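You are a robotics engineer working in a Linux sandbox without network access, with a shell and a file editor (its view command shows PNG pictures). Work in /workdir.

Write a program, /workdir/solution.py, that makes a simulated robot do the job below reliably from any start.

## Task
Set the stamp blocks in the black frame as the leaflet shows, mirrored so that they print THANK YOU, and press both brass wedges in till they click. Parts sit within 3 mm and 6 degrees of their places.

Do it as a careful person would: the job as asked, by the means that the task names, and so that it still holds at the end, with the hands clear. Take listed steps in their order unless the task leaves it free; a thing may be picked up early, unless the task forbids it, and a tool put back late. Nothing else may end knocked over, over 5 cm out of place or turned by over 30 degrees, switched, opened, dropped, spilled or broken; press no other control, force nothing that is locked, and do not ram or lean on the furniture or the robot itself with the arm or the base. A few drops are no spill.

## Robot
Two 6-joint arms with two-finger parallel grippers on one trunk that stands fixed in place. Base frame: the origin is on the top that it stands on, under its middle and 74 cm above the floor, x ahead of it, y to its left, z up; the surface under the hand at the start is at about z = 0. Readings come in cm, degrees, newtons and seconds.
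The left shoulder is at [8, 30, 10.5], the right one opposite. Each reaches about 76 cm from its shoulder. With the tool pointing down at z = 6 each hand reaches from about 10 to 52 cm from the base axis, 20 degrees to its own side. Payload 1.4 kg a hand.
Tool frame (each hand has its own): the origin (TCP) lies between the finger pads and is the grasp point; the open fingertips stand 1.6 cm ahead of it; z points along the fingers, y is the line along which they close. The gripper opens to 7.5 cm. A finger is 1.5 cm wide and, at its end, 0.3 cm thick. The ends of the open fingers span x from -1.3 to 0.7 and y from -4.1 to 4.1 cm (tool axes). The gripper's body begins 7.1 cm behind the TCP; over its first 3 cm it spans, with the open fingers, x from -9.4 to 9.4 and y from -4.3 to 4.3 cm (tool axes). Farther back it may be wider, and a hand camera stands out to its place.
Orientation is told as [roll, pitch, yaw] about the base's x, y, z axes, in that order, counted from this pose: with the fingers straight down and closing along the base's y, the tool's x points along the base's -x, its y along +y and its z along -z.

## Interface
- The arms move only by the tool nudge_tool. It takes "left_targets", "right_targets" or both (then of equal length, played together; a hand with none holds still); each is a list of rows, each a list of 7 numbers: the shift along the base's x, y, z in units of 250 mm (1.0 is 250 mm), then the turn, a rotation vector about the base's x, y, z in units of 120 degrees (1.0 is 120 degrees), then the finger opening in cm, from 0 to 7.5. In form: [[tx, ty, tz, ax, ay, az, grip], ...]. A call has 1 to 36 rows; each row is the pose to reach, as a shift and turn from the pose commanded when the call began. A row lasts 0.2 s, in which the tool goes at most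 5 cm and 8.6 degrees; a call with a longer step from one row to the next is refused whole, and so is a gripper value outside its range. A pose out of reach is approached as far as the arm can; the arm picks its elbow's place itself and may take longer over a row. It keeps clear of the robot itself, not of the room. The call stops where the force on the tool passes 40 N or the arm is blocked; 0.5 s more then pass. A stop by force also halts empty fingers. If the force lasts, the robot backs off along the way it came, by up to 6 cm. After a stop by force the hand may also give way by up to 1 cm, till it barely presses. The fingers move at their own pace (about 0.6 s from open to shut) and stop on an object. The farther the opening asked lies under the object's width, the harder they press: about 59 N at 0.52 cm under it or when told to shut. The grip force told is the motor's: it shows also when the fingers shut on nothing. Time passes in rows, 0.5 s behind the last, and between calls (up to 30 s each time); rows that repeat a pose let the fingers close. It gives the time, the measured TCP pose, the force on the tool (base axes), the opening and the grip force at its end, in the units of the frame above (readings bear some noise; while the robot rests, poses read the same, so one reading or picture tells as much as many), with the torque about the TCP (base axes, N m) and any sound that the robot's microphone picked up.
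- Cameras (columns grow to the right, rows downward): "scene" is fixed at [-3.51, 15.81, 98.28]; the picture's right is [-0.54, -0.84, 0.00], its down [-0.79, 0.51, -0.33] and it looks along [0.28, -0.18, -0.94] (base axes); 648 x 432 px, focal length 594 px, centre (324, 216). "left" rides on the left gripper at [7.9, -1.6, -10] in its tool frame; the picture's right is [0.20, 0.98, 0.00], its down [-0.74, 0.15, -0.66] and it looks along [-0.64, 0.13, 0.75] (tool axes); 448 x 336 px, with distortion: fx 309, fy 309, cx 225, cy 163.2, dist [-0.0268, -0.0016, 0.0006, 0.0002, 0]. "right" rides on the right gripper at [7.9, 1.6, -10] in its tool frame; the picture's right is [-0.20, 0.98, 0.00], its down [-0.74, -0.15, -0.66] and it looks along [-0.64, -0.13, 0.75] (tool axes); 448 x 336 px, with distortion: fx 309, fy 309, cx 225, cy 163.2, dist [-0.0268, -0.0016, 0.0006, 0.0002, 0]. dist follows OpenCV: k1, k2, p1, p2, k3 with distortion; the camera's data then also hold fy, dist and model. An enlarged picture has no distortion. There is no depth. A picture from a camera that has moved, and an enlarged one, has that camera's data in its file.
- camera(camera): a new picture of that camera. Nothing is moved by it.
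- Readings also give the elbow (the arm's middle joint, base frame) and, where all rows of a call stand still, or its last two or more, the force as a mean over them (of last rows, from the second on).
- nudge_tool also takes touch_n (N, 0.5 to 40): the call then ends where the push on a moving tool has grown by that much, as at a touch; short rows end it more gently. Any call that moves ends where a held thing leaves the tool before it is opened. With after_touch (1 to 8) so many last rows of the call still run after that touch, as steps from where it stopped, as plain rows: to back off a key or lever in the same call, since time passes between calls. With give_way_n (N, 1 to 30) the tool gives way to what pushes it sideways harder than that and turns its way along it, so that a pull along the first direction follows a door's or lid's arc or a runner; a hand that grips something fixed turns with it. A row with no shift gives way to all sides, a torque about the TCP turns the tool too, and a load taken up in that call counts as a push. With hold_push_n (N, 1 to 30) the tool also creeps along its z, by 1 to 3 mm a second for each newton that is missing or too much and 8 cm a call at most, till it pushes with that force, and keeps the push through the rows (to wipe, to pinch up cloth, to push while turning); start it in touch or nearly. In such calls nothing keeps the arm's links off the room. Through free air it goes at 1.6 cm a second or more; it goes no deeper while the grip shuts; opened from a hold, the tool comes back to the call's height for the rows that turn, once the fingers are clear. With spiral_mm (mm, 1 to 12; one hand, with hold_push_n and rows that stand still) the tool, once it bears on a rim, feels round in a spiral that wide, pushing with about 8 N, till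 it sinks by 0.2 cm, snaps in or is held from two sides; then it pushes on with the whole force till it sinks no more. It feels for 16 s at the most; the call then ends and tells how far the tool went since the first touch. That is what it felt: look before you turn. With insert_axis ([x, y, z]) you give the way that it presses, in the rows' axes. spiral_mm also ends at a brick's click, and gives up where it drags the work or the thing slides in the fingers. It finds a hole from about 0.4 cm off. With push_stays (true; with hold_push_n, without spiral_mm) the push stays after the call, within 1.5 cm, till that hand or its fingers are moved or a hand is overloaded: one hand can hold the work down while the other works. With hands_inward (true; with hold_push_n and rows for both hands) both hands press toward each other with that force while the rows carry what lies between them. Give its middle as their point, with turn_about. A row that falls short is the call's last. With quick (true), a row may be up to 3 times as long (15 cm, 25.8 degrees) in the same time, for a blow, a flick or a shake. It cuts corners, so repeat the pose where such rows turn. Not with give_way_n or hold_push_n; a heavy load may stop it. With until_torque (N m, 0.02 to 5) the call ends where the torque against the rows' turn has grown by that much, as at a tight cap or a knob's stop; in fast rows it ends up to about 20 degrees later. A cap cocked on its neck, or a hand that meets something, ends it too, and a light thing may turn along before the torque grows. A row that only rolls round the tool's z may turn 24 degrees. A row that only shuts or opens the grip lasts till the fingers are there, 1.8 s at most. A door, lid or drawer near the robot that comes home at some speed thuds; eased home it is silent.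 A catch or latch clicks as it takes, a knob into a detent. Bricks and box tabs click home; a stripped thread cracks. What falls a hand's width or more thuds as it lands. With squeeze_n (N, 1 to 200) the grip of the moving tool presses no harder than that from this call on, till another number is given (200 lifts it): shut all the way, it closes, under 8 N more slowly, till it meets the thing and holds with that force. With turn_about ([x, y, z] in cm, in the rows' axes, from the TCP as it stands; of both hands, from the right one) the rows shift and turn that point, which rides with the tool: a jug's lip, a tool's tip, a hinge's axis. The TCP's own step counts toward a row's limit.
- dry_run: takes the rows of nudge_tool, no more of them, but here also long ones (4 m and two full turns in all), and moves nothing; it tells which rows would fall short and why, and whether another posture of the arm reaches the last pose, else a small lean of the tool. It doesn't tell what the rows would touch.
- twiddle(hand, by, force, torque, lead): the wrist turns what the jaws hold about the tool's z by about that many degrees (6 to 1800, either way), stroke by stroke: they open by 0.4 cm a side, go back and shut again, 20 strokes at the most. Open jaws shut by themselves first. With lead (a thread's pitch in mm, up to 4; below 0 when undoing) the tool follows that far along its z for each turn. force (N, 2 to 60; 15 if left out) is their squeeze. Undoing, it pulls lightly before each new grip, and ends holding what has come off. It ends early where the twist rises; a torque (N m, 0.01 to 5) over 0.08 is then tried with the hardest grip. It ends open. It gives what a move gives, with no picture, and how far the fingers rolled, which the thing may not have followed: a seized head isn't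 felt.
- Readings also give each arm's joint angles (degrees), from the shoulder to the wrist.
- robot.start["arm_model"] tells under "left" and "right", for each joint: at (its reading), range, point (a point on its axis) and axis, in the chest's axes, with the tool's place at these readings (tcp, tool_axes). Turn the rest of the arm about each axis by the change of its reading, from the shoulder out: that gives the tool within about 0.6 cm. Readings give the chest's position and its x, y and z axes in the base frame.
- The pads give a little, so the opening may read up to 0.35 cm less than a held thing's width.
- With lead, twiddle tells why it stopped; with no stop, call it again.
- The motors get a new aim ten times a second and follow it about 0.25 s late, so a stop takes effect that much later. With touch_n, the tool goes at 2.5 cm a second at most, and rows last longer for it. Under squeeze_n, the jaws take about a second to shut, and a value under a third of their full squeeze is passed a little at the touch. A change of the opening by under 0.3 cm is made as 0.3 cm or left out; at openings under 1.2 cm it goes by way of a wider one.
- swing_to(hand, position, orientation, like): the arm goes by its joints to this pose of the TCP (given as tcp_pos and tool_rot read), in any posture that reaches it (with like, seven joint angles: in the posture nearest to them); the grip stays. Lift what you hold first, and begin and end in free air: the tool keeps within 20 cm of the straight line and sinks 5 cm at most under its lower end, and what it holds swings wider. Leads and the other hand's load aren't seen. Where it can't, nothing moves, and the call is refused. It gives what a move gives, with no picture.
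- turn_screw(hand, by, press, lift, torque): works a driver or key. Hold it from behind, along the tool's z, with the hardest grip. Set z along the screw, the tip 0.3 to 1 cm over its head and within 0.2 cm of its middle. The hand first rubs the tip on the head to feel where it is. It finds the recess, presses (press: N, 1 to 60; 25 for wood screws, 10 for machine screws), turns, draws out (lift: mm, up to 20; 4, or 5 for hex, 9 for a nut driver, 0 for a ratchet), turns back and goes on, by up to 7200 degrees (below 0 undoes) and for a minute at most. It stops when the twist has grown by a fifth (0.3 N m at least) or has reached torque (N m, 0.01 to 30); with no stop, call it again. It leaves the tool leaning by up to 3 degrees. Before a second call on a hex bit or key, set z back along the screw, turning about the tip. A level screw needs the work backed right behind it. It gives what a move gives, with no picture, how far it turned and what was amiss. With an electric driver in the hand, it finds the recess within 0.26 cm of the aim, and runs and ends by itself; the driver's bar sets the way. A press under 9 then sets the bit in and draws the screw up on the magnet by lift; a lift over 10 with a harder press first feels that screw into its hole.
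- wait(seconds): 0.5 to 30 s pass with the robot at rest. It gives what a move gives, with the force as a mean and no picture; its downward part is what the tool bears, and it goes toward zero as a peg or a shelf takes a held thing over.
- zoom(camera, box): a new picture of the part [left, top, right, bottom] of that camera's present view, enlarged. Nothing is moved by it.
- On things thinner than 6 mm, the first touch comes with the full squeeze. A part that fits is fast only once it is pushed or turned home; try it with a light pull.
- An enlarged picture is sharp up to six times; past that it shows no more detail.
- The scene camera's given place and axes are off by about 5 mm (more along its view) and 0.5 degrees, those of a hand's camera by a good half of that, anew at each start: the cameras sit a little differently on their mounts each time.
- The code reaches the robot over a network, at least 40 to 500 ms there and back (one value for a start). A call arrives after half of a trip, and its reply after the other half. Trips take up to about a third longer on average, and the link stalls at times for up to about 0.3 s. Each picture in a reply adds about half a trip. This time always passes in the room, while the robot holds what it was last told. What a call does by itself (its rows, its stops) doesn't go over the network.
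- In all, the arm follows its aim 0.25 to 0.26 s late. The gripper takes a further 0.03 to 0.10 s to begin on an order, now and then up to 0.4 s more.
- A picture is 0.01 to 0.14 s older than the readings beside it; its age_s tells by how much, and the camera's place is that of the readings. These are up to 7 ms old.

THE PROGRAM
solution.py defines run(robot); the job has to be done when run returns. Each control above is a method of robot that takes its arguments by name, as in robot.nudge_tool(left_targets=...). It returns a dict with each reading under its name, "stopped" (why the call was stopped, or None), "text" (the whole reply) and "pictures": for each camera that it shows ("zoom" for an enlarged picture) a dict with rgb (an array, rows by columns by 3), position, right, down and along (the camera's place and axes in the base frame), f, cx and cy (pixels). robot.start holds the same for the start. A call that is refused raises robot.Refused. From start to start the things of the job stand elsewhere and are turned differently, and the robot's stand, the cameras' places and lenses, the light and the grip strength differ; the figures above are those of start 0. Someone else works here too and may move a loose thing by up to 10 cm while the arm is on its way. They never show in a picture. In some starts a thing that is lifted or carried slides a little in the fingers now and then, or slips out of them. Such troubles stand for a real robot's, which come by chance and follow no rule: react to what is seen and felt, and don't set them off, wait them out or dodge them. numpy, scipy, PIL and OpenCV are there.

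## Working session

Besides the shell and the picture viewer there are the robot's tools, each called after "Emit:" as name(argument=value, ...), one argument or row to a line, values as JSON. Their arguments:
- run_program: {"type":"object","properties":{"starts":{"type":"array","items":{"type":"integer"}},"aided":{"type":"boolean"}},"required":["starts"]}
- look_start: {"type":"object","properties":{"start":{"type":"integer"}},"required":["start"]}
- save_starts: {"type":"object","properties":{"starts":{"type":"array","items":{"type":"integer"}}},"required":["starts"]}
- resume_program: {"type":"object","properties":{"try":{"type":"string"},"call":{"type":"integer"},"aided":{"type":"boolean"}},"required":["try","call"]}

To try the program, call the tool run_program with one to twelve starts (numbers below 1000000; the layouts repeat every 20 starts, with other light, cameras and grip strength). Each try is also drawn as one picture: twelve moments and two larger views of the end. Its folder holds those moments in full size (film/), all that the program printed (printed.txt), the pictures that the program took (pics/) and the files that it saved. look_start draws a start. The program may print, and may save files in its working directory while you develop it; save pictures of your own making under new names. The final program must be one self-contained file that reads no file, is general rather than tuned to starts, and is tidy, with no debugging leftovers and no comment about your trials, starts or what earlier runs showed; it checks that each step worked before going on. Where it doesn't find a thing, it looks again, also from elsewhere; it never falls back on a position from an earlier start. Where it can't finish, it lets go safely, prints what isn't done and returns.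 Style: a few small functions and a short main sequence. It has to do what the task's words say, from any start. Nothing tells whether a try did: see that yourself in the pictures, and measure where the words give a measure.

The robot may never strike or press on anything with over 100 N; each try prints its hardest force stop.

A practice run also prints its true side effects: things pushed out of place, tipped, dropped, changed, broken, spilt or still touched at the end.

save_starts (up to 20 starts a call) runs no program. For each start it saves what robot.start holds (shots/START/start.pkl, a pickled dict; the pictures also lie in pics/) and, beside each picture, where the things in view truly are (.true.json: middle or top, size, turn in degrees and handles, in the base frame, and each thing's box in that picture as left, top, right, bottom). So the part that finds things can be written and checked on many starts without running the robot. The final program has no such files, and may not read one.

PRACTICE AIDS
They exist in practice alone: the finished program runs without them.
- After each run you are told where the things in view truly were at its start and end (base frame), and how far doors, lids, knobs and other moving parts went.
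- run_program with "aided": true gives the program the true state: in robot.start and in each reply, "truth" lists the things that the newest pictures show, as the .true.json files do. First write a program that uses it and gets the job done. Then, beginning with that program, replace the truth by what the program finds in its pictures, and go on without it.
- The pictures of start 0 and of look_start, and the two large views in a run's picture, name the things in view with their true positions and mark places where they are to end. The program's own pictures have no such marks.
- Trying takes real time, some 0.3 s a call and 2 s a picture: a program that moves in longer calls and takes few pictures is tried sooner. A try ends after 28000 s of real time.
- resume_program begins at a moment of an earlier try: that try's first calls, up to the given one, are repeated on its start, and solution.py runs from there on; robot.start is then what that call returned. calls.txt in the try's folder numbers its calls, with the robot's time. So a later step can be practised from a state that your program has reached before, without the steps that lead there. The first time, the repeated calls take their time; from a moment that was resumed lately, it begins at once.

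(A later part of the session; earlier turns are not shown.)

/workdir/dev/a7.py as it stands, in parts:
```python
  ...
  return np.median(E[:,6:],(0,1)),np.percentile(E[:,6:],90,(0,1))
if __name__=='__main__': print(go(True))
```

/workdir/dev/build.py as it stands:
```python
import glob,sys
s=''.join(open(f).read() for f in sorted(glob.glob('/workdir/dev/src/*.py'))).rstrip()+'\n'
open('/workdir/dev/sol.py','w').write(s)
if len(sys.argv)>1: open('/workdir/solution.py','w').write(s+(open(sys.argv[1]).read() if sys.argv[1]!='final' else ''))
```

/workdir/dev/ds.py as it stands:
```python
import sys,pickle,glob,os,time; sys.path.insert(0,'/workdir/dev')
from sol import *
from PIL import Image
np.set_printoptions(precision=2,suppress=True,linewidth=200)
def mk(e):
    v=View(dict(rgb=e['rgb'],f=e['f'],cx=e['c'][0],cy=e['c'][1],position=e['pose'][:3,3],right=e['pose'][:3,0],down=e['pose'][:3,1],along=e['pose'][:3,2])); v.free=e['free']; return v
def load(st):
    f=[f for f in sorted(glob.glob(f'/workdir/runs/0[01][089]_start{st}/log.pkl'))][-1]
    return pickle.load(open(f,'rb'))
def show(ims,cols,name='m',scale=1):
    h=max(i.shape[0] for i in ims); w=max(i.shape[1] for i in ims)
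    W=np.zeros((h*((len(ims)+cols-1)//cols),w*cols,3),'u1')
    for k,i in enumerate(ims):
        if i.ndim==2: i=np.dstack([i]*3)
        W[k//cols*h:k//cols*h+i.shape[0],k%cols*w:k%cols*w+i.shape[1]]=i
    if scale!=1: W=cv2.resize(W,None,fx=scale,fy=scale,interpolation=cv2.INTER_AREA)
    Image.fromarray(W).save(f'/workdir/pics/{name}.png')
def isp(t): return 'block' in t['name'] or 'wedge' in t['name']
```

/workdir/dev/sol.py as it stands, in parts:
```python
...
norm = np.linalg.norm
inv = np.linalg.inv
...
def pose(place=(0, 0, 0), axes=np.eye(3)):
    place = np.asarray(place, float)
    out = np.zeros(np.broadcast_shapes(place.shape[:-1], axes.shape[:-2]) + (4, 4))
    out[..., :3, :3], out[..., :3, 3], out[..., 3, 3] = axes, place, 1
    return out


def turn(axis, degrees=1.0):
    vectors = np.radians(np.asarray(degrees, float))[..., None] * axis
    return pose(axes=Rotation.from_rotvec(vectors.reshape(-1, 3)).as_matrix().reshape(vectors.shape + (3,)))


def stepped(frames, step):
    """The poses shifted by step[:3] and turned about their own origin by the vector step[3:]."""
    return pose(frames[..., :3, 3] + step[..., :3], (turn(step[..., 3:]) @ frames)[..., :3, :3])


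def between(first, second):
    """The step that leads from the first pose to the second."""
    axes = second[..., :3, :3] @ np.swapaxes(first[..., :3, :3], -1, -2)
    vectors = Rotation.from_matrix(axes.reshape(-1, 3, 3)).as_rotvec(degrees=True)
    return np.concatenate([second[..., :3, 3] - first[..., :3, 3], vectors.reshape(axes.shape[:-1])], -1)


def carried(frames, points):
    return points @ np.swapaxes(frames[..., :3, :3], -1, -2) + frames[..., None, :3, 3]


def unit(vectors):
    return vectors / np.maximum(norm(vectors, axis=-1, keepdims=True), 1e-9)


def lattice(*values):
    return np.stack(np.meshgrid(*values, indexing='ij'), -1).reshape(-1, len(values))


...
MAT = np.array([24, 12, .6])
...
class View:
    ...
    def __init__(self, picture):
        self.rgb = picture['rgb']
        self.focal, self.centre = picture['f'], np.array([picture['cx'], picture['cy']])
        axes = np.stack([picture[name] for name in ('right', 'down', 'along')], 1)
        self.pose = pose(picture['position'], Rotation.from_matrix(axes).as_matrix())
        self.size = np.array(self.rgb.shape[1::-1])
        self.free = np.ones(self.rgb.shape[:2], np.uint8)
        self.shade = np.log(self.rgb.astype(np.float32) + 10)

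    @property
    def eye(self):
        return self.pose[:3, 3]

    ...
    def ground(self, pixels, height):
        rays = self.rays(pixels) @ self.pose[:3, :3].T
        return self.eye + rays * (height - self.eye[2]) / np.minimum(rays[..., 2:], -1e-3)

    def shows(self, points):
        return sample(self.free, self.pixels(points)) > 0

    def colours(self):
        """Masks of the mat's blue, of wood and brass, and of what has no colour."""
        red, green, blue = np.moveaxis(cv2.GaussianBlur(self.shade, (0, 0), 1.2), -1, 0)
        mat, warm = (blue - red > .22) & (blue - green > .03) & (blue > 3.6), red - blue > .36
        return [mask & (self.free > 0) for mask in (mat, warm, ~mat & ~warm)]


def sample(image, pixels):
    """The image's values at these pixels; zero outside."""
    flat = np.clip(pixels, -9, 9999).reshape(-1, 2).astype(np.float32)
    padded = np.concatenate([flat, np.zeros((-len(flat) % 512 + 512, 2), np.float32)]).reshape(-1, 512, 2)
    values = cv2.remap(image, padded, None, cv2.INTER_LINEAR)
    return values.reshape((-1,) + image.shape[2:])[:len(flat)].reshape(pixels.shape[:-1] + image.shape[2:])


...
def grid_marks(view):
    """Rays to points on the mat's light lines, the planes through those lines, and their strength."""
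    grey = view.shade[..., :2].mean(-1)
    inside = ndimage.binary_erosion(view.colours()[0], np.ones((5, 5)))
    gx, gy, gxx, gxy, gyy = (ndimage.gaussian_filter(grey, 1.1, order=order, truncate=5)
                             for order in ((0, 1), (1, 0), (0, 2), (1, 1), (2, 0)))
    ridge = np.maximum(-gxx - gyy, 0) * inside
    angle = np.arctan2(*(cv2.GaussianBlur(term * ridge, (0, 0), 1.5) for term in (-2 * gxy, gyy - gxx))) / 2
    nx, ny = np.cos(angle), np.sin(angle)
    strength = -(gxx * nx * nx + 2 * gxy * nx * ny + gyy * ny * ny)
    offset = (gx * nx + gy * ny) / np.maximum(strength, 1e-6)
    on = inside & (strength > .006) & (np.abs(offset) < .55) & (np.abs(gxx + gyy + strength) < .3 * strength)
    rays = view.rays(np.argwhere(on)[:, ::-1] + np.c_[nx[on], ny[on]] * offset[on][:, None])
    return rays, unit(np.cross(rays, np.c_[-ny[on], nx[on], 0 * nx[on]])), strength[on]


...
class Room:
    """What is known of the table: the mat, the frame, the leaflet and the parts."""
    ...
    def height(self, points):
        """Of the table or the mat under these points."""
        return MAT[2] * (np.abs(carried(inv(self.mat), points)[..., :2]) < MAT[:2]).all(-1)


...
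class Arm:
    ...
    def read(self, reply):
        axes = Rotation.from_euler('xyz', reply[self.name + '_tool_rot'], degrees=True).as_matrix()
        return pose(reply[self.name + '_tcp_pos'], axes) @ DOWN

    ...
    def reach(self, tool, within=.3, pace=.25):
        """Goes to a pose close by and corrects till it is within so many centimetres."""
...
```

```bash
cd /workdir; python3 - <<'E'
p='dev/src/c_view.py'; s=open(p).read()
s=s.replace('''        self.shade = np.log(self.rgb.astype(np.float32) + 10)
''','''        self.shade = np.log(self.rgb.astype(np.float32) + 10)
        self.tones = self.shade @ np.float32([[.4, .7, .7], [.4, 0, -.7], [.2, -.7, 0]])
        self.warmth = cv2.GaussianBlur(self.shade[..., 0] - self.shade[..., 2], (0, 0), 1.2)
        self.on_mat = cv2.erode((self.warmth < -.22).astype(np.float32), np.ones((5, 5)))
''')
a=s.index('        red, green, blue = np.moveaxis'); b=s.index('\n\ndef sample')
s=s[:a]+'''        mat, warm = self.warmth < -.22, self.warmth > .29
        return [mask & (self.free > 0) for mask in (mat, warm, ~mat & ~warm)]
'''+s[b:]
s=s.replace("    grey = view.shade[..., :2].mean(-1)\n    inside = ndimage.binary_erosion(view.colours()[0], np.ones((5, 5)))\n","    grey, inside = view.shade[..., :2].mean(-1), view.on_mat * view.free > 0\n")
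open(p,'w').write(s)
E
cat > dev/src/d_parts.py <<'E'
# ---------------------------------------------------------------- shapes and their edges

class Shape:
    """Short pieces of a thing's rounded edges, from rows of (start, end, one face's normal, the other's)."""

    def __init__(self, half, radius, edges):
        self.half, self.radius = np.array(half), radius
        self.corners = lattice(*[(-1, 1)] * 3) * self.half
        pieces = []
        for start, end, first, second in edges:
            length = norm(end - start) - .3
            count = int(np.ceil(length / .55))
            tangent, inward = unit(end - start), -(first + second) / (1 + first @ second)
            pieces += [(start + tangent * (.15 + length * (k + .5) / count) + radius * inward,
                        tangent * length / count / 2, first, second) for k in range(count)]
        self.middles, self.halves, self.first, self.second = np.swapaxes(pieces, 0, 1)

    def edges(self, frames, eye):
        """Middles, half lengths and weights of the pieces as this eye sees them; hidden ones weigh nothing."""
        toward = unit(carried(inv(frames), eye[None]) - self.middles)
        facing = np.stack([(toward * self.first).sum(-1), (toward * self.second).sum(-1)])
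        ridge, rim = unit(self.first + self.second), unit(np.cross(self.halves, toward))
        outward = np.where(facing.min(0)[..., None] > 0, ridge, rim * np.sign((rim * ridge).sum(-1, keepdims=True)))
        weights = np.where(facing.min(0) > 0, (facing.min(0) * 3).clip(0, .6), facing.max(0) > 0)
        return (carried(frames, self.middles + self.radius * outward), self.halves @ np.swapaxes(frames[..., :3, :3], -1, -2),
                weights * norm(np.cross(self.halves, toward), axis=-1))


def loop(points, normal):
    """The edges round a face whose corners are given counterclockwise."""
    return [(start, end, normal, unit(np.cross(end - start, normal))) for start, end in zip(points, np.roll(points, -1, 0))]


def rectangle(x, y, z, half_x, half_y):
    return np.array([(x + half_x * a, y + half_y * b, z) for a, b in ((1, 1), (-1, 1), (-1, -1), (1, -1))])


def prism(side, half_y, radius):
    """A part whose outline in x and z is this side and its mirror image."""
    outline = np.array([(x, 0, z) for x, z in side] + [(-x, 0, z) for x, z in side[::-1]])
    front, back = loop(outline - half_y * Y, -Y), loop(outline[::-1] + half_y * Y, Y)
    ribs = [(edge[0], edge[0] + 2 * half_y * Y, edge[3], before[3]) for edge, before in zip(front, front[-1:] + front)]
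    return Shape(outline.max(0) + half_y * Y, radius, front + back + ribs)


BLOCK = prism([(.8, -1.225), (.8, 1.225)], 1, .08)
WEDGE = prism([(.5, -1.15), (.65, -.9), (.65, 1.15)], 1, .04)
FLIPS = np.array([turn(X, 0), turn(Z, 180), turn(X, 180), turn(Y, 180)])
RESTS = np.array([turn(X, 0), turn(Y, 90), turn(X, 90)])


def edge_steps(view, points, halves, reach):
    """How sharply the picture changes across edge pieces, from 0 to 1, at offsets up to reach."""
    pixels = view.pixels(points)
    along = view.pixels(points + halves) - pixels
    normals = unit(along) @ [[0, 1], [-1, 0]]
    scale = view.focal / norm(points - view.eye, axis=1).mean()
    offsets = np.arange(-int(reach * scale + 10), int(reach * scale + 11))
    spots = pixels[:, None, None] + normals[:, None, None] * offsets[:, None, None] + along[:, None, None] * np.linspace(-1, 1, 13)[:, None]
    slopes = ndimage.gaussian_filter1d(sample(view.tones, spots).mean(2), 1.3, axis=1, order=1)
    steps = norm(slopes - ndimage.median_filter(slopes, (1, 17, 1), mode='mirror'), axis=-1)
    steps *= (1 - sample(view.on_mat, spots[:, :, 6])) * sample(view.free, spots).min(2)
    return normals, offsets / scale, steps / (steps + 3 * np.median(steps) + .004)


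def fit(view, shape, start, spread, reach=.25, hiders=()):
    """The pose near start, within its covariance, that lays the shape's edges on the picture's.

    Also gives the share of its edges that the picture bears out, and the share that is in view.
    """
    found, firmness = start, inv(spread)
    for window in np.geomspace(reach, .035, 6):
        points, halves, weights = shape.edges(found, view.eye)
        shown = (weights > 0) & view.shows(points + halves) & view.shows(points - halves) & ~hidden(points, view.eye, hiders)
        share = weights[shown].sum() / weights.sum()
        if shown.sum() < 6:
            return start, 0, share
        points, halves, weights = points[shown], halves[shown], weights[shown]
        normals, offsets, steps = edge_steps(view, points, halves, 2 * window)
        peaks = (steps[:, 1:-1] >= steps[:, :-2]) & (steps[:, 1:-1] > steps[:, 2:])
        merits = peaks * steps[:, 1:-1] * np.exp(-(offsets[1:-1] / (window + .02)) ** 2 / 2)
        rows, best = np.arange(len(points)), merits.argmax(1)
        before, peak, after = (steps[rows, best + k] for k in range(3))
        errors = offsets[best + 1] + (offsets[1] - offsets[0]) * (after - before) / 2 / np.maximum(2 * peak - before - after, 1e-6)
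        pulls = unit(np.cross(halves, points - view.eye))
        pulls *= np.sign(((view.pixels(points + .01 * pulls) - view.pixels(points)) * normals).sum(1))[:, None]
        slopes = np.c_[pulls, np.radians(np.cross(points - found[:3, 3], pulls))]
        trust, step = weights * merits.max(1) ** 2 / .015 ** 2, np.zeros(6)
        for _ in range(3):
            robust = trust / (1 + ((errors - slopes @ step) / (window / 2)) ** 2)
            step = np.linalg.solve(slopes.T * robust @ slopes + firmness, slopes.T @ (robust * errors) - firmness @ between(start, found))
        found = stepped(found, step)
    return found, weights @ merits.max(1) / weights.sum(), share


def hidden(points, eye, boxes):
    """Which points lie behind one of the boxes, or nearly so."""
    out = np.zeros(len(points), bool)
    for frame, half in boxes:
        start, ends = carried(inv(frame), eye[None]), carried(inv(frame), points)
        cuts = (np.array([-1, 1])[:, None, None] * half - start) / (ends - start + 1e-9)
        out |= cuts.min(0).max(1) < cuts.max(0).min(1).clip(None, .995)
    return out


def edge_maps(view, scale):
    """For twelve directions, how well each pixel of the picture, shrunk by scale, fits an edge."""
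    shrunk = [cv2.resize(image, None, fx=scale, fy=scale, interpolation=cv2.INTER_AREA)
              for image in (view.tones, view.on_mat, view.free * np.float32(1))]
    sharp = cv2.GaussianBlur(shrunk[0], (0, 0), .6) - .7 * cv2.GaussianBlur(shrunk[0], (0, 0), 3)
    gx, gy = (cv2.Sobel(sharp, cv2.CV_32F, *order) / 8 for order in ((1, 0), (0, 1)))
    xx, xy, yy = ((a * b).sum(-1) for a, b in ((gx, gx), (gx, gy), (gy, gy)))
    size, angle = np.sqrt(xx + yy), np.arctan2(2 * xy, xx - yy) / 2
    free = cv2.erode(shrunk[2], np.ones((3, 3))) > .9
    size = size / (size + 2 * np.median(size) + .006) * (1 - shrunk[1]) * free
    return np.array([np.where(free, size * (np.abs(np.cos(angle - way)) ** 12 - .15), .1)
                     for way in np.radians(np.arange(0, 180, 15, dtype=np.float32))])


def guesses(view, shape, turns, place, reach, count):
    """The few best poses, by the picture's edges, within reach of a place and turned as one of turns."""
    scale = min(1, 15 * norm(place - view.eye) / view.focal)
    span = int(reach * scale * view.focal / norm(place - view.eye))
    maps = np.pad(edge_maps(view, scale), ((0, 0), (80, 80), (80, 80)), constant_values=.1)
    maps = ndimage.gaussian_filter(ndimage.maximum_filter(maps, (1, 2, 2)), (0, .6, .6))
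    frames = pose(place) @ turns
    points, halves, weights = shape.edges(frames, view.eye)
    pixels = view.pixels(points)
    along = view.pixels(points + halves) - pixels
    ways = np.round(np.degrees(np.arctan2(along[..., 0], -along[..., 1])) / 15).astype(int) % 12
    corners = np.clip(np.round(pixels * scale).astype(int) + 80 - span, 0, np.array(maps.shape[:0:-1]) - 2 * span - 1)
    windows = np.lib.stride_tricks.sliding_window_view(maps, (2 * span + 1,) * 2, (1, 2))
    scores = np.array([np.tensordot(w[w > 0] / w.sum(), windows[way[w > 0], at[w > 0, 1], at[w > 0, 0]], 1)
                       for w, way, at in zip(weights, ways, corners)])
    merits, out = scores.max((1, 2)), []
    for _ in range(count):
        best = merits.argmax()
        shift = (np.unravel_index(scores[best].argmax(), scores.shape[1:])[::-1] - np.array(span)) / scale
        out.append((merits[best], pose(view.ground(view.pixels(place) + shift, place[2]), turns[best, :3, :3])))
        merits[np.abs(np.einsum('ij,nik->njk', turns[best, :3, :3], turns[:, :3, :3])).diagonal(0, 1, 2).min(1) > .95] = -1
    return out


E
python3 dev/build.py
cat > dev/t_fit.py <<'E'
from ds import *
import sol
def draw(v,shape,T,col=(255,0,0),im=None):
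    im=v.rgb.copy() if im is None else im
    p,h,w=shape.edges(T,v.eye)
    for a,b in zip(v.pixels((p-h*.6)[w>0]),v.pixels((p+h*.6)[w>0])): cv2.line(im,tuple((a*16).astype(int)),tuple((b*16).astype(int)),col,1,cv2.LINE_AA,4)
    return im
if __name__=='__main__':
  ims=[];R=[]
  for st in range(0,20,3):
    D=load(st)
    for e in D['log']:
        for z in e['zooms']:
            t=D['truth'][z['i']]
            if t['tilt']!=0 or t['centre'][2]!=1.9: continue
            v=mk(z); T=D['W']@pose(np.array(t['centre'])-.075*Z)@turn(Z,t['yaw'])
            t0=time.time(); F,sc,sh=fit(v,BLOCK,T,np.diag([1,1,1,10,10,10])**2)
            R.append(np.r_[between(T,F),sc,sh,time.time()-t0])
            if len(ims)<12 and len(R)%7==0: ims.append(draw(v,BLOCK,F))
  R=np.array(R); print(np.percentile(R,[2,16,50,84,98],0)); show(ims,4)
E
cd dev; python3 t_fit.py
```

```text
[[-0.13 -0.14 -0.44 -2.5  -2.5  -1.33  0.69  0.51  0.01]
 [-0.05 -0.02 -0.08 -1.08 -1.66 -0.38  0.8   0.9   0.01]
 [ 0.01  0.01  0.03  0.05 -0.78  0.08  0.86  1.    0.02]
 [ 0.06  0.06  0.13  0.83  0.97  0.57  0.89  1.    0.02]
 [ 0.29  0.13  0.23  2.07  3.53  1.3   0.93  1.    0.02]]
```

View /workdir/pics/m.png

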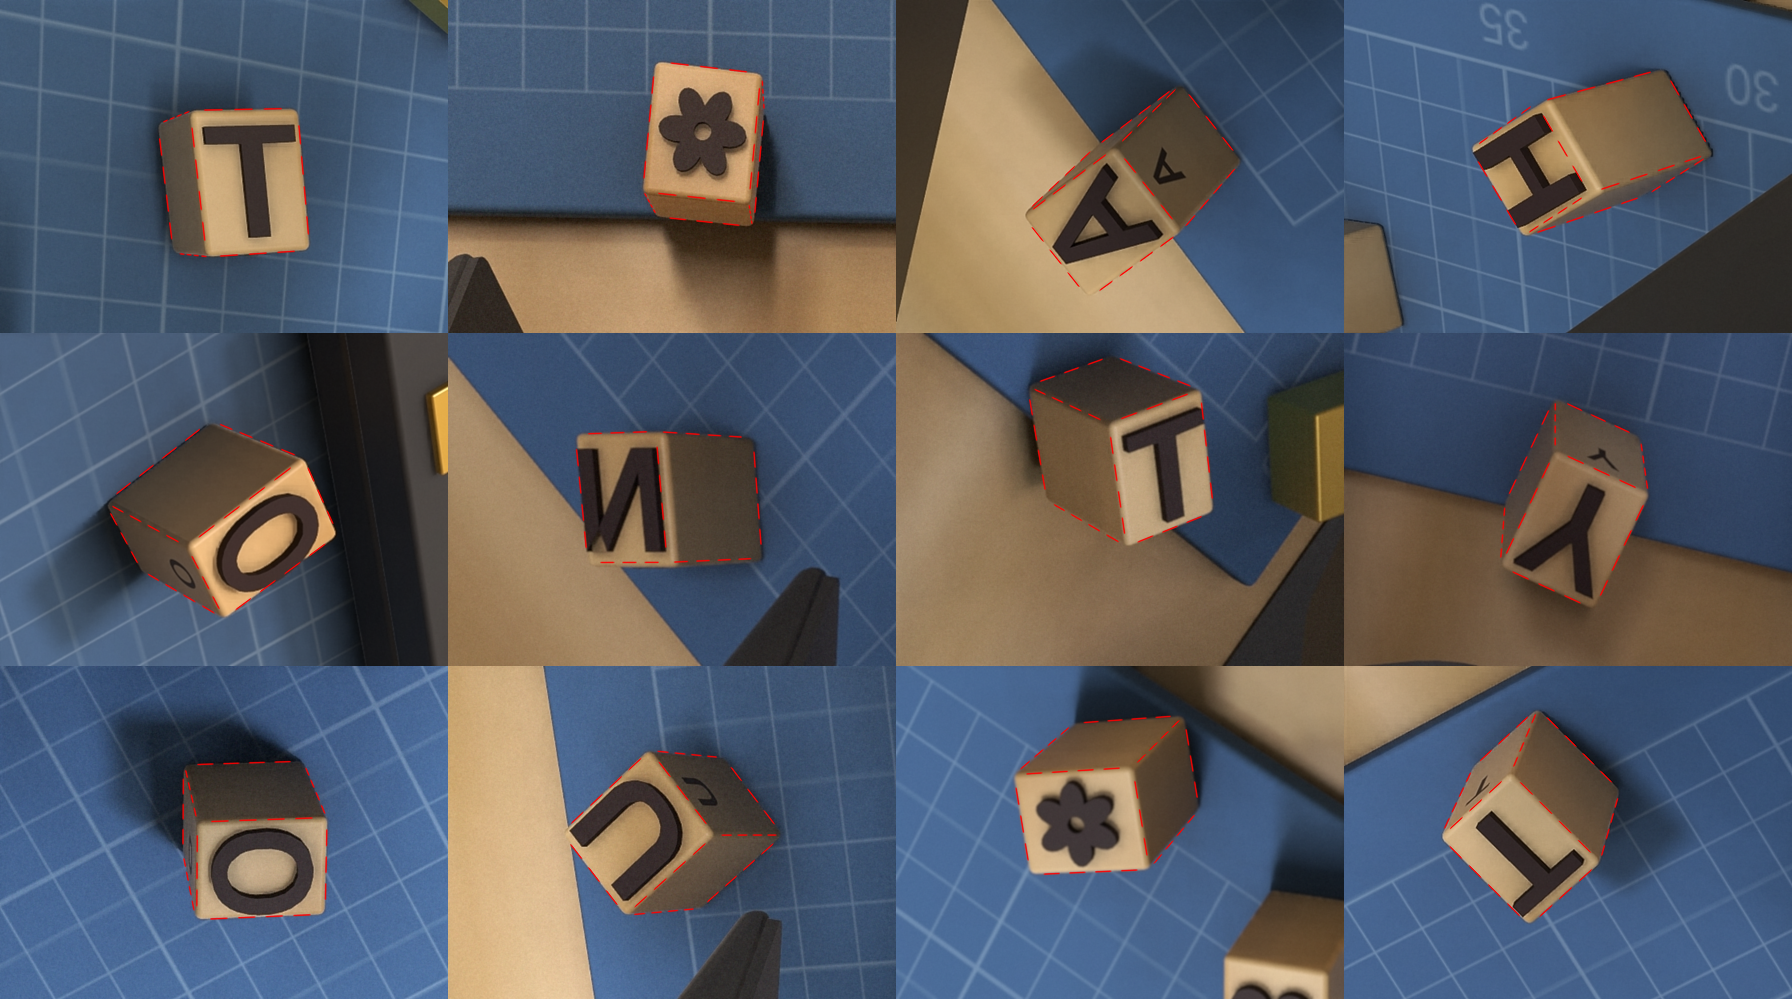

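```bash
cd /workdir/dev; cat > t_dim.py <<'E'
from ds import *
Z0=[];G={}
order='K N A H T flower U O Y heart'.split()
for st in range(20):
    D=load(st); full=len(D['truth'])==15 and D['truth'][9]['name']=='heart block' and D['truth'][5]['name']=='flower block' and 'wedge' in D['truth'][10]['name'] and 'wedge' in D['truth'][11]['name']
    for e in D['log']:
        for z in e['zooms']:
            t=D['truth'][z['i']]
            if t['tilt']!=0 or t['centre'][2]!=1.9 or not full: continue
            Z0.append((z,D['W']@pose([*t['centre'][:2],.6])@turn(Z,t['yaw']),z['i']))
pickle.dump(Z0,open('up.pkl','wb'))
V=[(mk(z),T) for z,T,i in Z0[::6]]
def ev(hx,hy,h,r):
    S=prism([(hx,-h/2),(hx,h/2)],hy,r); o=[]
    for v,T in V:
        F,sc,sh=fit(v,S,T@pose(Z*h/2),np.diag([1,1,.03,.2,.2,10])**2)
        p,hh,w=S.edges(F,v.eye); k=(w>0)&v.shows(p); n,off,s=edge_steps(v,p[k],hh[k],.05); o.append((s[:,len(off)//2]@w[k])/w[k].sum())
    return np.mean(o)
for a in [(.8,1,2.45,.08),(.79,1,2.45,.08),(.81,1,2.45,.08),(.8,.99,2.45,.08),(.8,1.01,2.45,.08),(.8,1,2.42,.08),(.8,1,2.48,.08),(.8,1,2.51,.08),(.8,1,2.45,.06),(.8,1,2.45,.1),(.8,1,2.45,.12)]: print(a,round(ev(*a),4))
E
python3 t_dim.py
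cat > t_gly.py <<'E'
from ds import *
Z0=pickle.load(open('up.pkl','rb'))
uv=lattice(np.linspace(1,-1,201),np.linspace(-.8,.8,161))[:,::-1].reshape(201,161,2)
lv=lattice(np.linspace(1.2,-.8,201),np.linspace(-.8,.8,161))[:,::-1].reshape(201,161,2)
A={i:[] for i in range(10)};B={i:[] for i in range(10)}
for z,T,i in Z0:
    v=mk(z); F,sc,sh=fit(v,BLOCK,T@pose(Z*1.225),np.diag([1,1,.03,.2,.2,10])**2)
    if sh<.99 or sc<.8: continue
    d=unit(carried(inv(F),v.eye[None])[0])
    if d[2]>.8:
        g=sample(v.tones[...,0].copy(),v.pixels(carried(F,np.dstack([uv,np.full(uv.shape[:2],1.375)])))); A[i].append(np.exp(g-np.percentile(g,80)))
    if d[1]<-.35:
        g=sample(v.tones[...,0].copy(),v.pixels(carried(F,np.dstack([lv[...,0],np.full(uv.shape[:2],-1),lv[...,1]])))); B[i].append(np.exp(g-np.median(g)))
ims=[]
for S in (A,B):
  for i in range(10):
    m=np.percentile(S[i],70 if S is A else 50,0) if S[i] else np.zeros((201,161)); im=cv2.resize((m*220).clip(0,255).astype('u1'),None,fx=2,fy=2); im=np.dstack([im]*3)
    im[::40,::4]=(255,0,0); im[::4,::40]=(255,0,0); ims.append(im)
pickle.dump({i:np.percentile(A[i],70,0) for i in A},open('gly.pkl','wb'))
print([len(A[i]) for i in A],[len(B[i]) for i in B]); show(ims,5)
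E
python3 t_gly.py
```

```text
(0.8, 1, 2.45, 0.08) 0.8021
(0.79, 1, 2.45, 0.08) 0.7954
(0.81, 1, 2.45, 0.08) 0.7936
(0.8, 0.99, 2.45, 0.08) 0.7985
(0.8, 1.01, 2.45, 0.08) 0.7902
(0.8, 1, 2.42, 0.08) 0.8134
(0.8, 1, 2.48, 0.08) 0.7813
(0.8, 1, 2.51, 0.08) 0.7401
(0.8, 1, 2.45, 0.06) 0.7894
(0.8, 1, 2.45, 0.1) 0.8027
(0.8, 1, 2.45, 0.12) 0.7968
[7, 10, 7, 12, 10, 8, 7, 17, 11, 15] [2, 0, 1, 1, 1, 3, 3, 3, 3, 9]
```

View /workdir/pics/m.png

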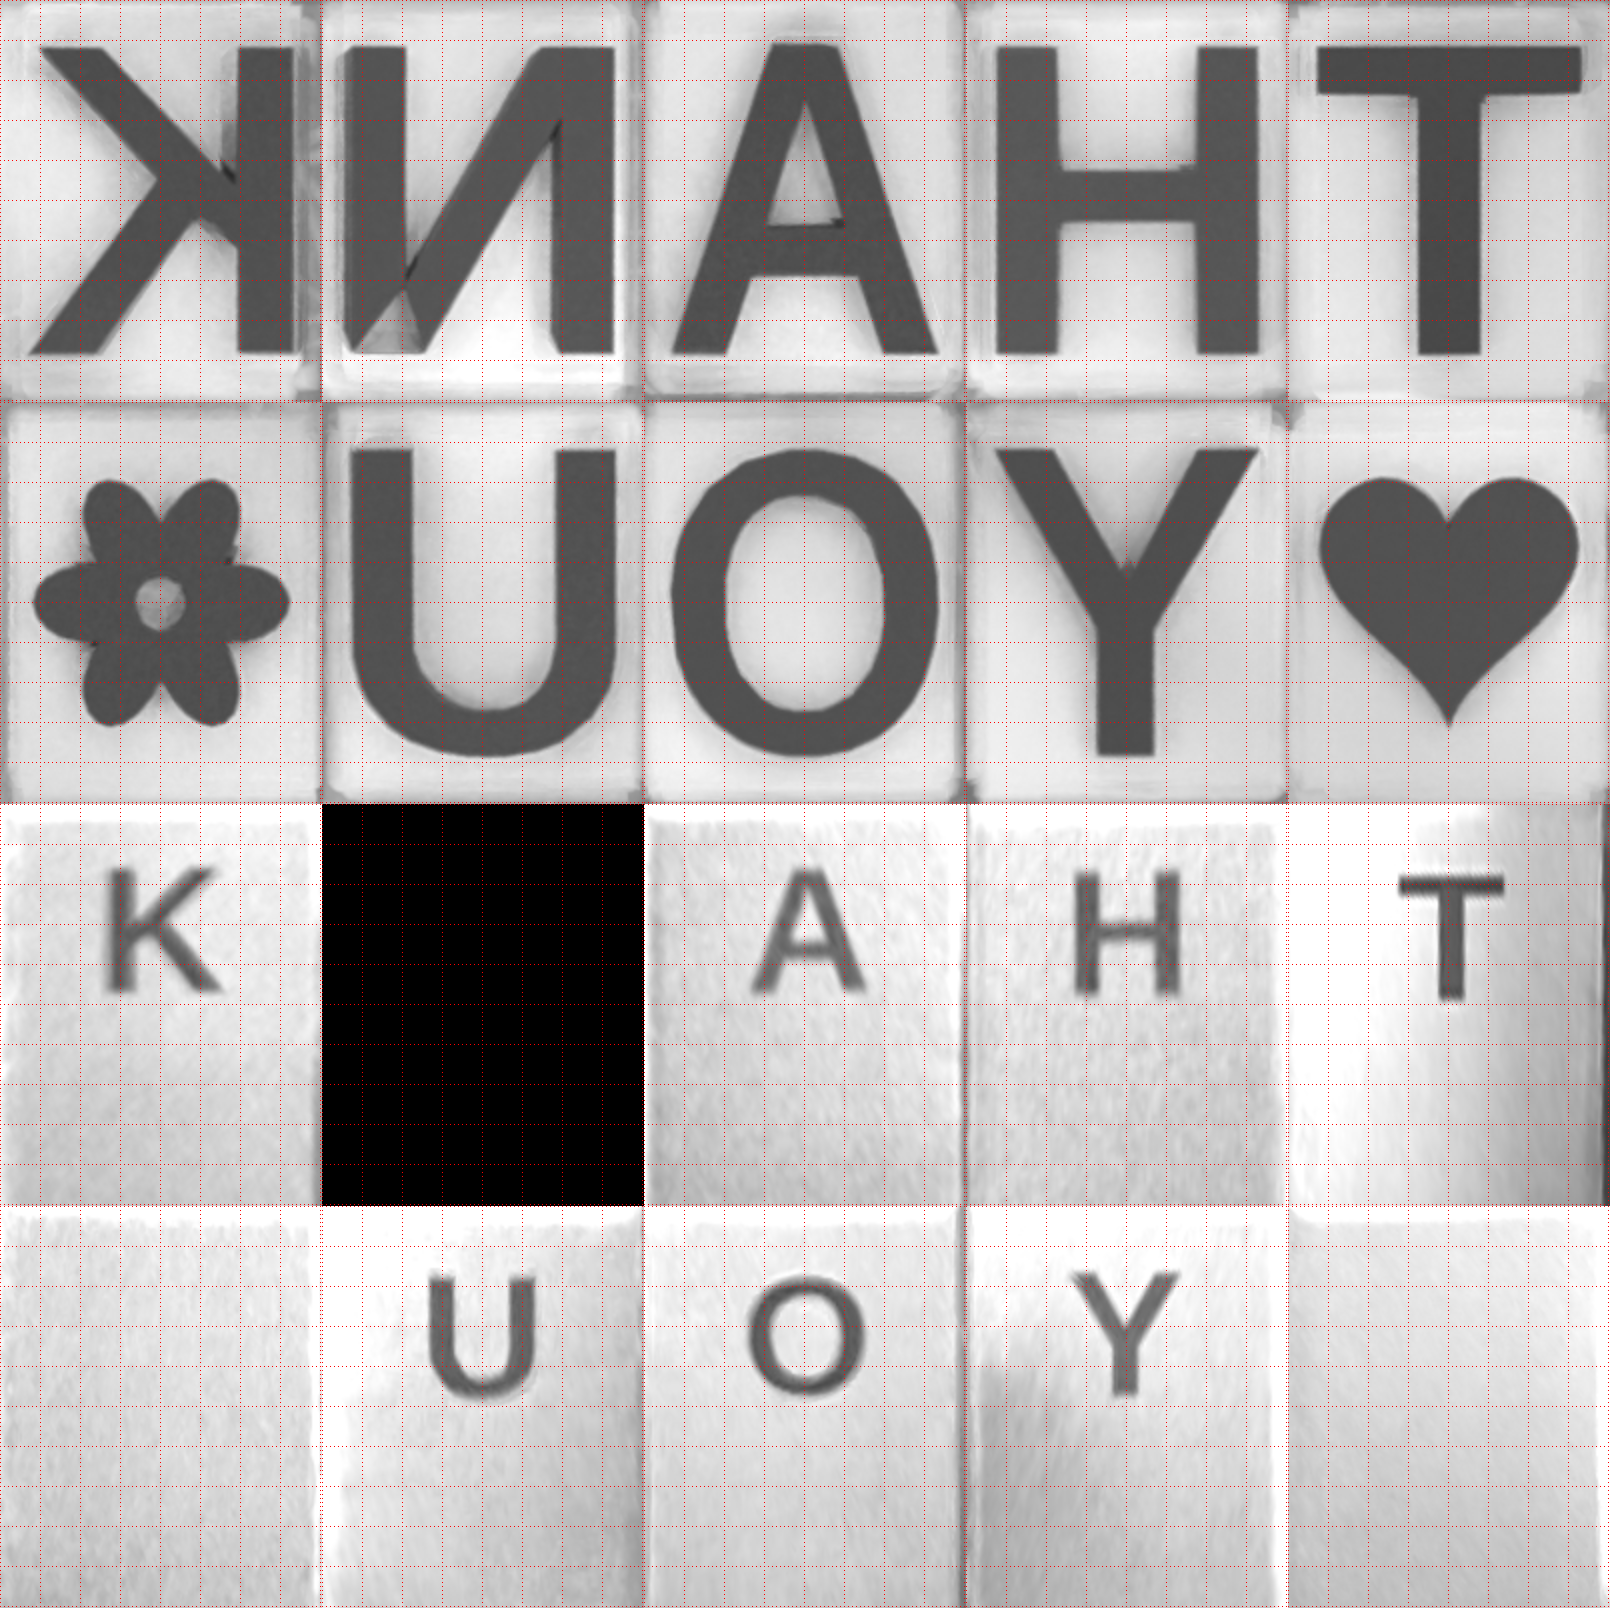

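```bash
cd /workdir
python3 - <<'E'
p='/workdir/dev/src/d_parts.py'; s=open(p).read()
s=s.replace("BLOCK = prism([(.8, -1.225), (.8, 1.225)], 1, .08)","BLOCK = prism([(.8, -1.2), (.8, 1.2)], 1, .09)")
s+='''# ---------------------------------------------------------------- the parts

ROWS = (('K', 'N', 'A', 'H', 'T', 'wedge'), ('flower', 'U', 'O', 'Y', 'heart', 'wedge'))
STROKES = {  # as they print, in tenths of a millimetre
    'K': [(-52, 77, -52, -77), (45, 77, -40, -10), (48, -77, -12, 5)],
    'N': [(-52, -77, -52, 77, -46, 77, 46, -77, 52, -77, 52, 77)],
    'A': [(-53, -77, 0, 77, 53, -77), (-30, -25, 30, -25)],
    'H': [(-50, 77, -50, -77), (50, 77, 50, -77), (-50, 3, 50, 3)],
    'T': [(-66, 66, 66, 66), (0, 66, 0, -77)],
    'U': [(-50, 77, -50, -25, -35, -55, 0, -65, 35, -55, 50, -25, 50, 77)],
    'O': [(0, 65, 30, 56, 49, 28, 53, 0, 49, -28, 30, -56, 0, -65, -30, -56, -49, -28, -53, 0, -49, 28, -30, 56, 0, 65)],
    'Y': [(-52, 77, 0, -8, 52, 77), (0, -8, 0, -77)],
    'flower': [(50, 0, 22, 13, 25, 46, 0, 26, -25, 46, -22, 13, -50, 0, -22, -13, -25, -46, 0, -26, 25, -46, 22, -13, 50, 0)],
    'heart': [(0, -42, -50, 25, -32, 47, 0, 25, 32, 47, 50, 25, 0, -42), (-28, 28, 0, -8, 28, 28)]}
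NAMES = list(STROKES)
LABELLED = np.array([len(name) == 1 for name in NAMES])


def draw_signs():
    sheets = np.zeros((len(NAMES), 201, 201), np.float32)
    for sheet, strokes in zip(sheets, STROKES.values()):
        cv2.polylines(sheet, [np.int32(stroke).reshape(-1, 2) + 100 for stroke in strokes], False, 1, 28)
    sheets[:, np.abs(np.arange(201) - 100) > 77] = sheets[:, :, np.abs(np.arange(201) - 100) > 66] = 0
    return ndimage.gaussian_filter(sheets, (0, 4, 4))


SIGNS = draw_signs()


def sign_match(view, face, scale, relief, hiders):
    """How much better each sign explains a face (x and y as the sign prints) than bare wood does."""
    spots = lattice(np.linspace(-.7, .7, 29), np.linspace(-.9, .9, 37)) * (1 if relief else 1.25)
    points = carried(face, np.c_[spots * scale, 0 * spots[:, 0]])
    toward = unit(carried(inv(face), view.eye[None])[0])
    shown = view.shows(points) & ~hidden(points + .1 * face[:3, 2], view.eye, hiders)
    if toward[2] < .15 or shown.mean() < .4:
        return np.zeros(len(NAMES))
    grey = sample(cv2.GaussianBlur(view.tones[..., 0], (0, 0), 1), view.pixels(points))[shown]
    dark = ((np.percentile(grey, 85) - grey) / .85).clip(0, 1.1)
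    pixels = ((spots[shown] + np.linspace(0, relief, 5)[:, None, None] * toward[:2] / toward[2]) * 100 + 100).clip(0, 200).astype(int)
    expected = SIGNS[:, pixels[..., 1], pixels[..., 0]].max(1)
    return (dark.var() - (dark - expected).var(1)) * 10 * shown.mean() * min(1, 3 * (toward[2] - .1))


class Part:
    """A block or a wedge, with the evidence for each way of flipping it (rows) and for each name."""

    def __init__(self, shape, frame):
        self.shape, self.pose, self.seated = shape, frame, False
        self.evidence = np.zeros((4, len(NAMES) if shape is BLOCK else 1))

    @property
    def name(self):
        return NAMES[self.evidence.max(0).argmax()] if self.shape is BLOCK else 'wedge'

    def twins(self):
        """The flips that make no difference."""
        return FLIPS[:2 if self.name in ('flower', 'wedge') else 1]

    def margins(self):
        """How sure its name is, and how sure the way it faces."""
        names, ways = np.sort(np.r_[self.evidence.max(0), -9]), self.evidence.max(1)
        return names[-1] - names[-2], ways[0] - ways[len(self.twins()):].max()

    def seen_at(self, view, found, hiders):
        """Takes a new pose, which may be flipped, and adds what the picture tells of signs or bevels."""
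        turns = norm(between(self.pose, found @ FLIPS)[:, 3:], axis=1)
        found = found @ FLIPS[turns.argmin()]
        self.evidence *= .9 if turns.min() < 35 else 0
        for way, frame in enumerate(found @ FLIPS):
            if self.shape is WEDGE:
                self.evidence[way] += bevel_match(view, frame, hiders)
            else:
                self.evidence[way] += sign_match(view, frame @ pose(1.2 * Z, np.diag([-1, 1, 1])), 1, .2, hiders)
                self.evidence[way] += sign_match(view, frame @ pose([0, -1, .585]) @ turn(X, 90), .4, 0, hiders) * LABELLED
        best = self.evidence.max(1).argmax()
        self.pose, self.evidence = found @ FLIPS[best], self.evidence[np.arange(4) ^ best]


def bevel_match(view, frame, hiders):
    """How well the edges at a wedge's two ends bear out that its bevelled foot is where this pose has it."""
    points, halves, weights = WEDGE.edges(fit(view, WEDGE, frame, np.diag([.1] * 3 + [2] * 3) ** 2, .1, hiders)[0], view.eye)
    shown = (weights > 0) & view.shows(points) & ~hidden(points, view.eye, hiders)
    if shown.sum() < 6:
        return 0
    _, offsets, steps = edge_steps(view, points[shown], halves[shown], .03)
    return 3 * weights[shown] @ (steps[:, np.abs(offsets) < .025].max(1) - .45)


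def resting_turns(room, place):
    """The ways a part may rest there: on each face, and near the mat's rim also leaning on that."""
    level = (turn(Z, np.arange(0, 180, 10))[:, None] @ RESTS).reshape(-1, 4, 4)
    local, leans = carried(inv(room.mat), place[None])[0, :2], [pose()]
    for axis in np.flatnonzero((np.abs(np.abs(local) - MAT[:2] - .6) < 2) & (np.abs(local) < MAT[:2] + 2.6).all()):
        leans += list(turn(np.cross(Z, room.mat[:3, axis]) * np.sign(local[axis]), [13, 26]))
    return (np.array(leans)[:, None] @ level).reshape(-1, 4, 4)


def settled(view, room, shape, found, hiders):
    """Fits a part again, now resting on what lies under it."""
    axes = found[:3, :3]
    up = axes[:, np.abs(axes[2]).argmax()] * np.sign(axes[2, np.abs(axes[2]).argmax()])
    level = up[2] > np.cos(np.radians(6))
    if level:
        found = stepped(found, np.r_[0, 0, 0, np.degrees(np.cross(up, Z))])
    corners = carried(found, shape.corners)
    heights = room.height(corners if not level else found[:3, 3] + lattice(*[(-.4, 0, .4)] * 2, [0]))
    drop = corners[:, 2].min() - heights[np.abs(heights - corners[:, 2].min()).argmin()]
    found = pose(view.ground(view.pixels(found[:3, 3]), found[2, 3] - drop), found[:3, :3])
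    return fit(view, shape, found, np.diag([1, 1, .03] + [.3 if level else 4] * 2 + [10]) ** 2, .12, hiders)


def find_part(view, room, place, reach, hiders):
    """The shape and pose that fit best near a place, with the support they have and their share in view."""
    turns, results = resting_turns(room, place), []
    tried = [(merit, shape, guess) for shape in (BLOCK, WEDGE) for merit, guess in guesses(view, shape, turns, place, reach, 4)]
    for _, shape, guess in sorted(tried, key=lambda entry: -entry[0])[:6]:
        for start in guess @ FLIPS[:4 if shape is WEDGE else 1:2]:
            found = fit(view, shape, start, np.diag([1, 1, 1, 8, 8, 8]) ** 2, .25, hiders)[0]
            found, support, share = settled(view, room, shape, found, hiders)
            results.append((shape, found, support * colour_match(view, shape, found), share))
    return max(results, key=lambda result: result[2] * min(1, .5 + result[3]))


def colour_match(view, shape, frame):
    """Near 1 where the picture has this shape's material inside its outline."""
    points = carried(frame, lattice(*[np.linspace(-.75, .75, 5)] * 3) * shape.half)
    red, green, blue = sample(view.shade, view.pixels(points[view.shows(points)])).T
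    brass, bright = (green - blue > .58).mean(), (green > 5.5).mean()
    return (1 - (red - blue < -.22).mean()) * (1 - .3 * (brass if shape is BLOCK else max(0, 1 - 2 * brass - bright)))


'''
open(p,'w').write(s)
E
python3 dev/build.py; cd dev
cat > t_rec.py <<'E'
from ds import *
from t_fit import draw
from multiprocessing import Pool
cv2.setNumThreads(1)
def one(st):
    D=load(st); room=Room(D['mat']); out=[]; rng=np.random.default_rng(st)
    for e in D['log']:
        for z in e['zooms']:
            t=D['truth'][z['i']]; v=mk(z); v.free=v.free.copy()
            w=mk(e); rows=w.pixels(v.ground(lattice(np.arange(448.),np.arange(333.)),0))[:,1].reshape(448,333).T; v.free[rows>275]=0
            c=carried(D['W'],np.array([t['centre']]))[0]
            p=np.r_[c[:2]+rng.uniform(-.6,.6,2),0]; p[2]=room.height(p[None])[0]+1
            t0=time.time(); shape,F,sup,sh=find_part(v,room,p,1.3,[]); P=Part(shape,F); P.seen_at(v,F,[]); dt=time.time()-t0
            tilt=np.degrees(np.arccos(P.pose[2,2].clip(-1,1))); yaw=np.degrees(np.arctan2(P.pose[1,0],P.pose[0,0]))
            out.append(dict(st=st,i=z['i'],t=t,name=P.name,pose=P.pose,sup=sup,sh=sh,m=P.margins(),err=norm(P.pose[:3,3]+(.1*P.pose[:3,2] if shape is BLOCK else 0)-c),tilt=tilt,dyaw=(yaw-t['yaw']+180)%360-180,dt=dt,im=draw(v,shape,P.pose),ev=P.evidence))
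    return out
if __name__=='__main__':
    R=sum(Pool(2).map(one,range(20)),[]); pickle.dump(R,open('rec.pkl','wb'))
E
cat > t_rec2.py <<'E'
from ds import *
R=pickle.load(open('rec.pkl','rb'))
for r in R:
    w='wedge' in r['t']['name']; r['bad']=(w!=(r['name']=='wedge')) or r['err']>.35 or min(abs(r['tilt']-r['t']['tilt']),abs(180-r['tilt']-r['t']['tilt']))>7 or (r['t']['tilt']==0 and abs((r['dyaw']+90)%180-90)>5)
print(len(R),'bad',sum(r['bad'] for r in R),'dt',np.mean([r['dt'] for r in R]))
print('good sup',np.percentile([r['sup'] for r in R if not r['bad']],[0,1,3,10,50]),'err',np.percentile([r['err'] for r in R if not r['bad']],[50,90,99]))
B=[r for r in R if r['bad']]; ims=[]
print(' '.join('%.2f/%.2f'%(r['sup'],r['sh']) for r in B))
for r in sorted(B,key=lambda r:-r['sup']*min(1,r['sh']+.2))[:20]:
    im=r['im'].copy(); cv2.putText(im,f"{r['st']}:{r['i']} {r['name']} s{r['sup']:.2f} v{r['sh']:.2f} e{r['err']:.2f} t{r['tilt']:.0f}/{r['t']['tilt']}",(3,20),0,.6,(255,255,255),2); ims.append(im)
show(ims,5,scale=.8)
E
OMP_NUM_THREADS=1 OPENBLAS_NUM_THREADS=1 python3 t_rec.py 2>&1 | tail -5; python3 t_rec2.py
```

```text
  brass, bright = (green - blue > .58).mean(), (green > 5.5).mean()
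numpy/_core/_methods.py:144: RuntimeWarning: invalid value encountered in scalar divide
  ret = ret.dtype.type(ret / rcount)
/workdir/dev/sol.py:620: RuntimeWarning: Mean of empty slice.
  return (1 - (red - blue < -.22).mean()) * (1 - .3 * (brass if shape is BLOCK else max(0, 1 - 2 * brass - bright)))
609 bad 79 dt 0.27469424974350704
good sup [0.55 0.63 0.65 0.71 0.81] err [0.05 0.11 0.29]
0.77/1.00 0.82/1.00 nan/0.00 nan/0.00 0.76/0.37 0.73/0.79 0.90/0.66 0.74/1.00 0.41/0.55 nan/0.00 0.93/0.30 0.67/0.35 0.00/0.03 nan/0.00 0.85/0.87 0.00/0.08 0.72/1.00 0.67/0.23 0.72/1.00 0.79/0.52 0.70/1.00 0.00/0.13 0.66/0.50 0.79/1.00 nan/0.00 0.00/0.07 0.71/1.00 0.72/1.00 0.72/0.60 nan/0.00 0.74/1.00 0.74/1.00 0.79/1.00 0.57/1.00 0.00/0.06 0.65/0.37 0.91/0.29 0.00/0.12 nan/0.00 0.71/1.00 0.76/1.00 0.58/1.00 0.82/0.75 0.33/0.57 nan/0.00 0.76/1.00 0.70/1.00 0.83/1.00 0.82/0.43 0.71/1.00 0.71/1.00 0.74/0.51 0.85/0.75 0.74/0.81 0.75/1.00 0.64/1.00 0.79/1.00 0.74/1.00 0.89/0.36 0.91/0.29 nan/0.00 0.67/1.00 0.68/1.00 0.76/0.29 0.73/1.00 0.86/0.27 0.85/0.34 0.69/1.00 0.76/1.00 0.71/1.00 nan/0.00 0.71/1.00 0.77/1.00 0.00/0.19 0.00/0.01 0.79/1.00 0.69/0.90 0.77/1.00 0.83/0.26
```

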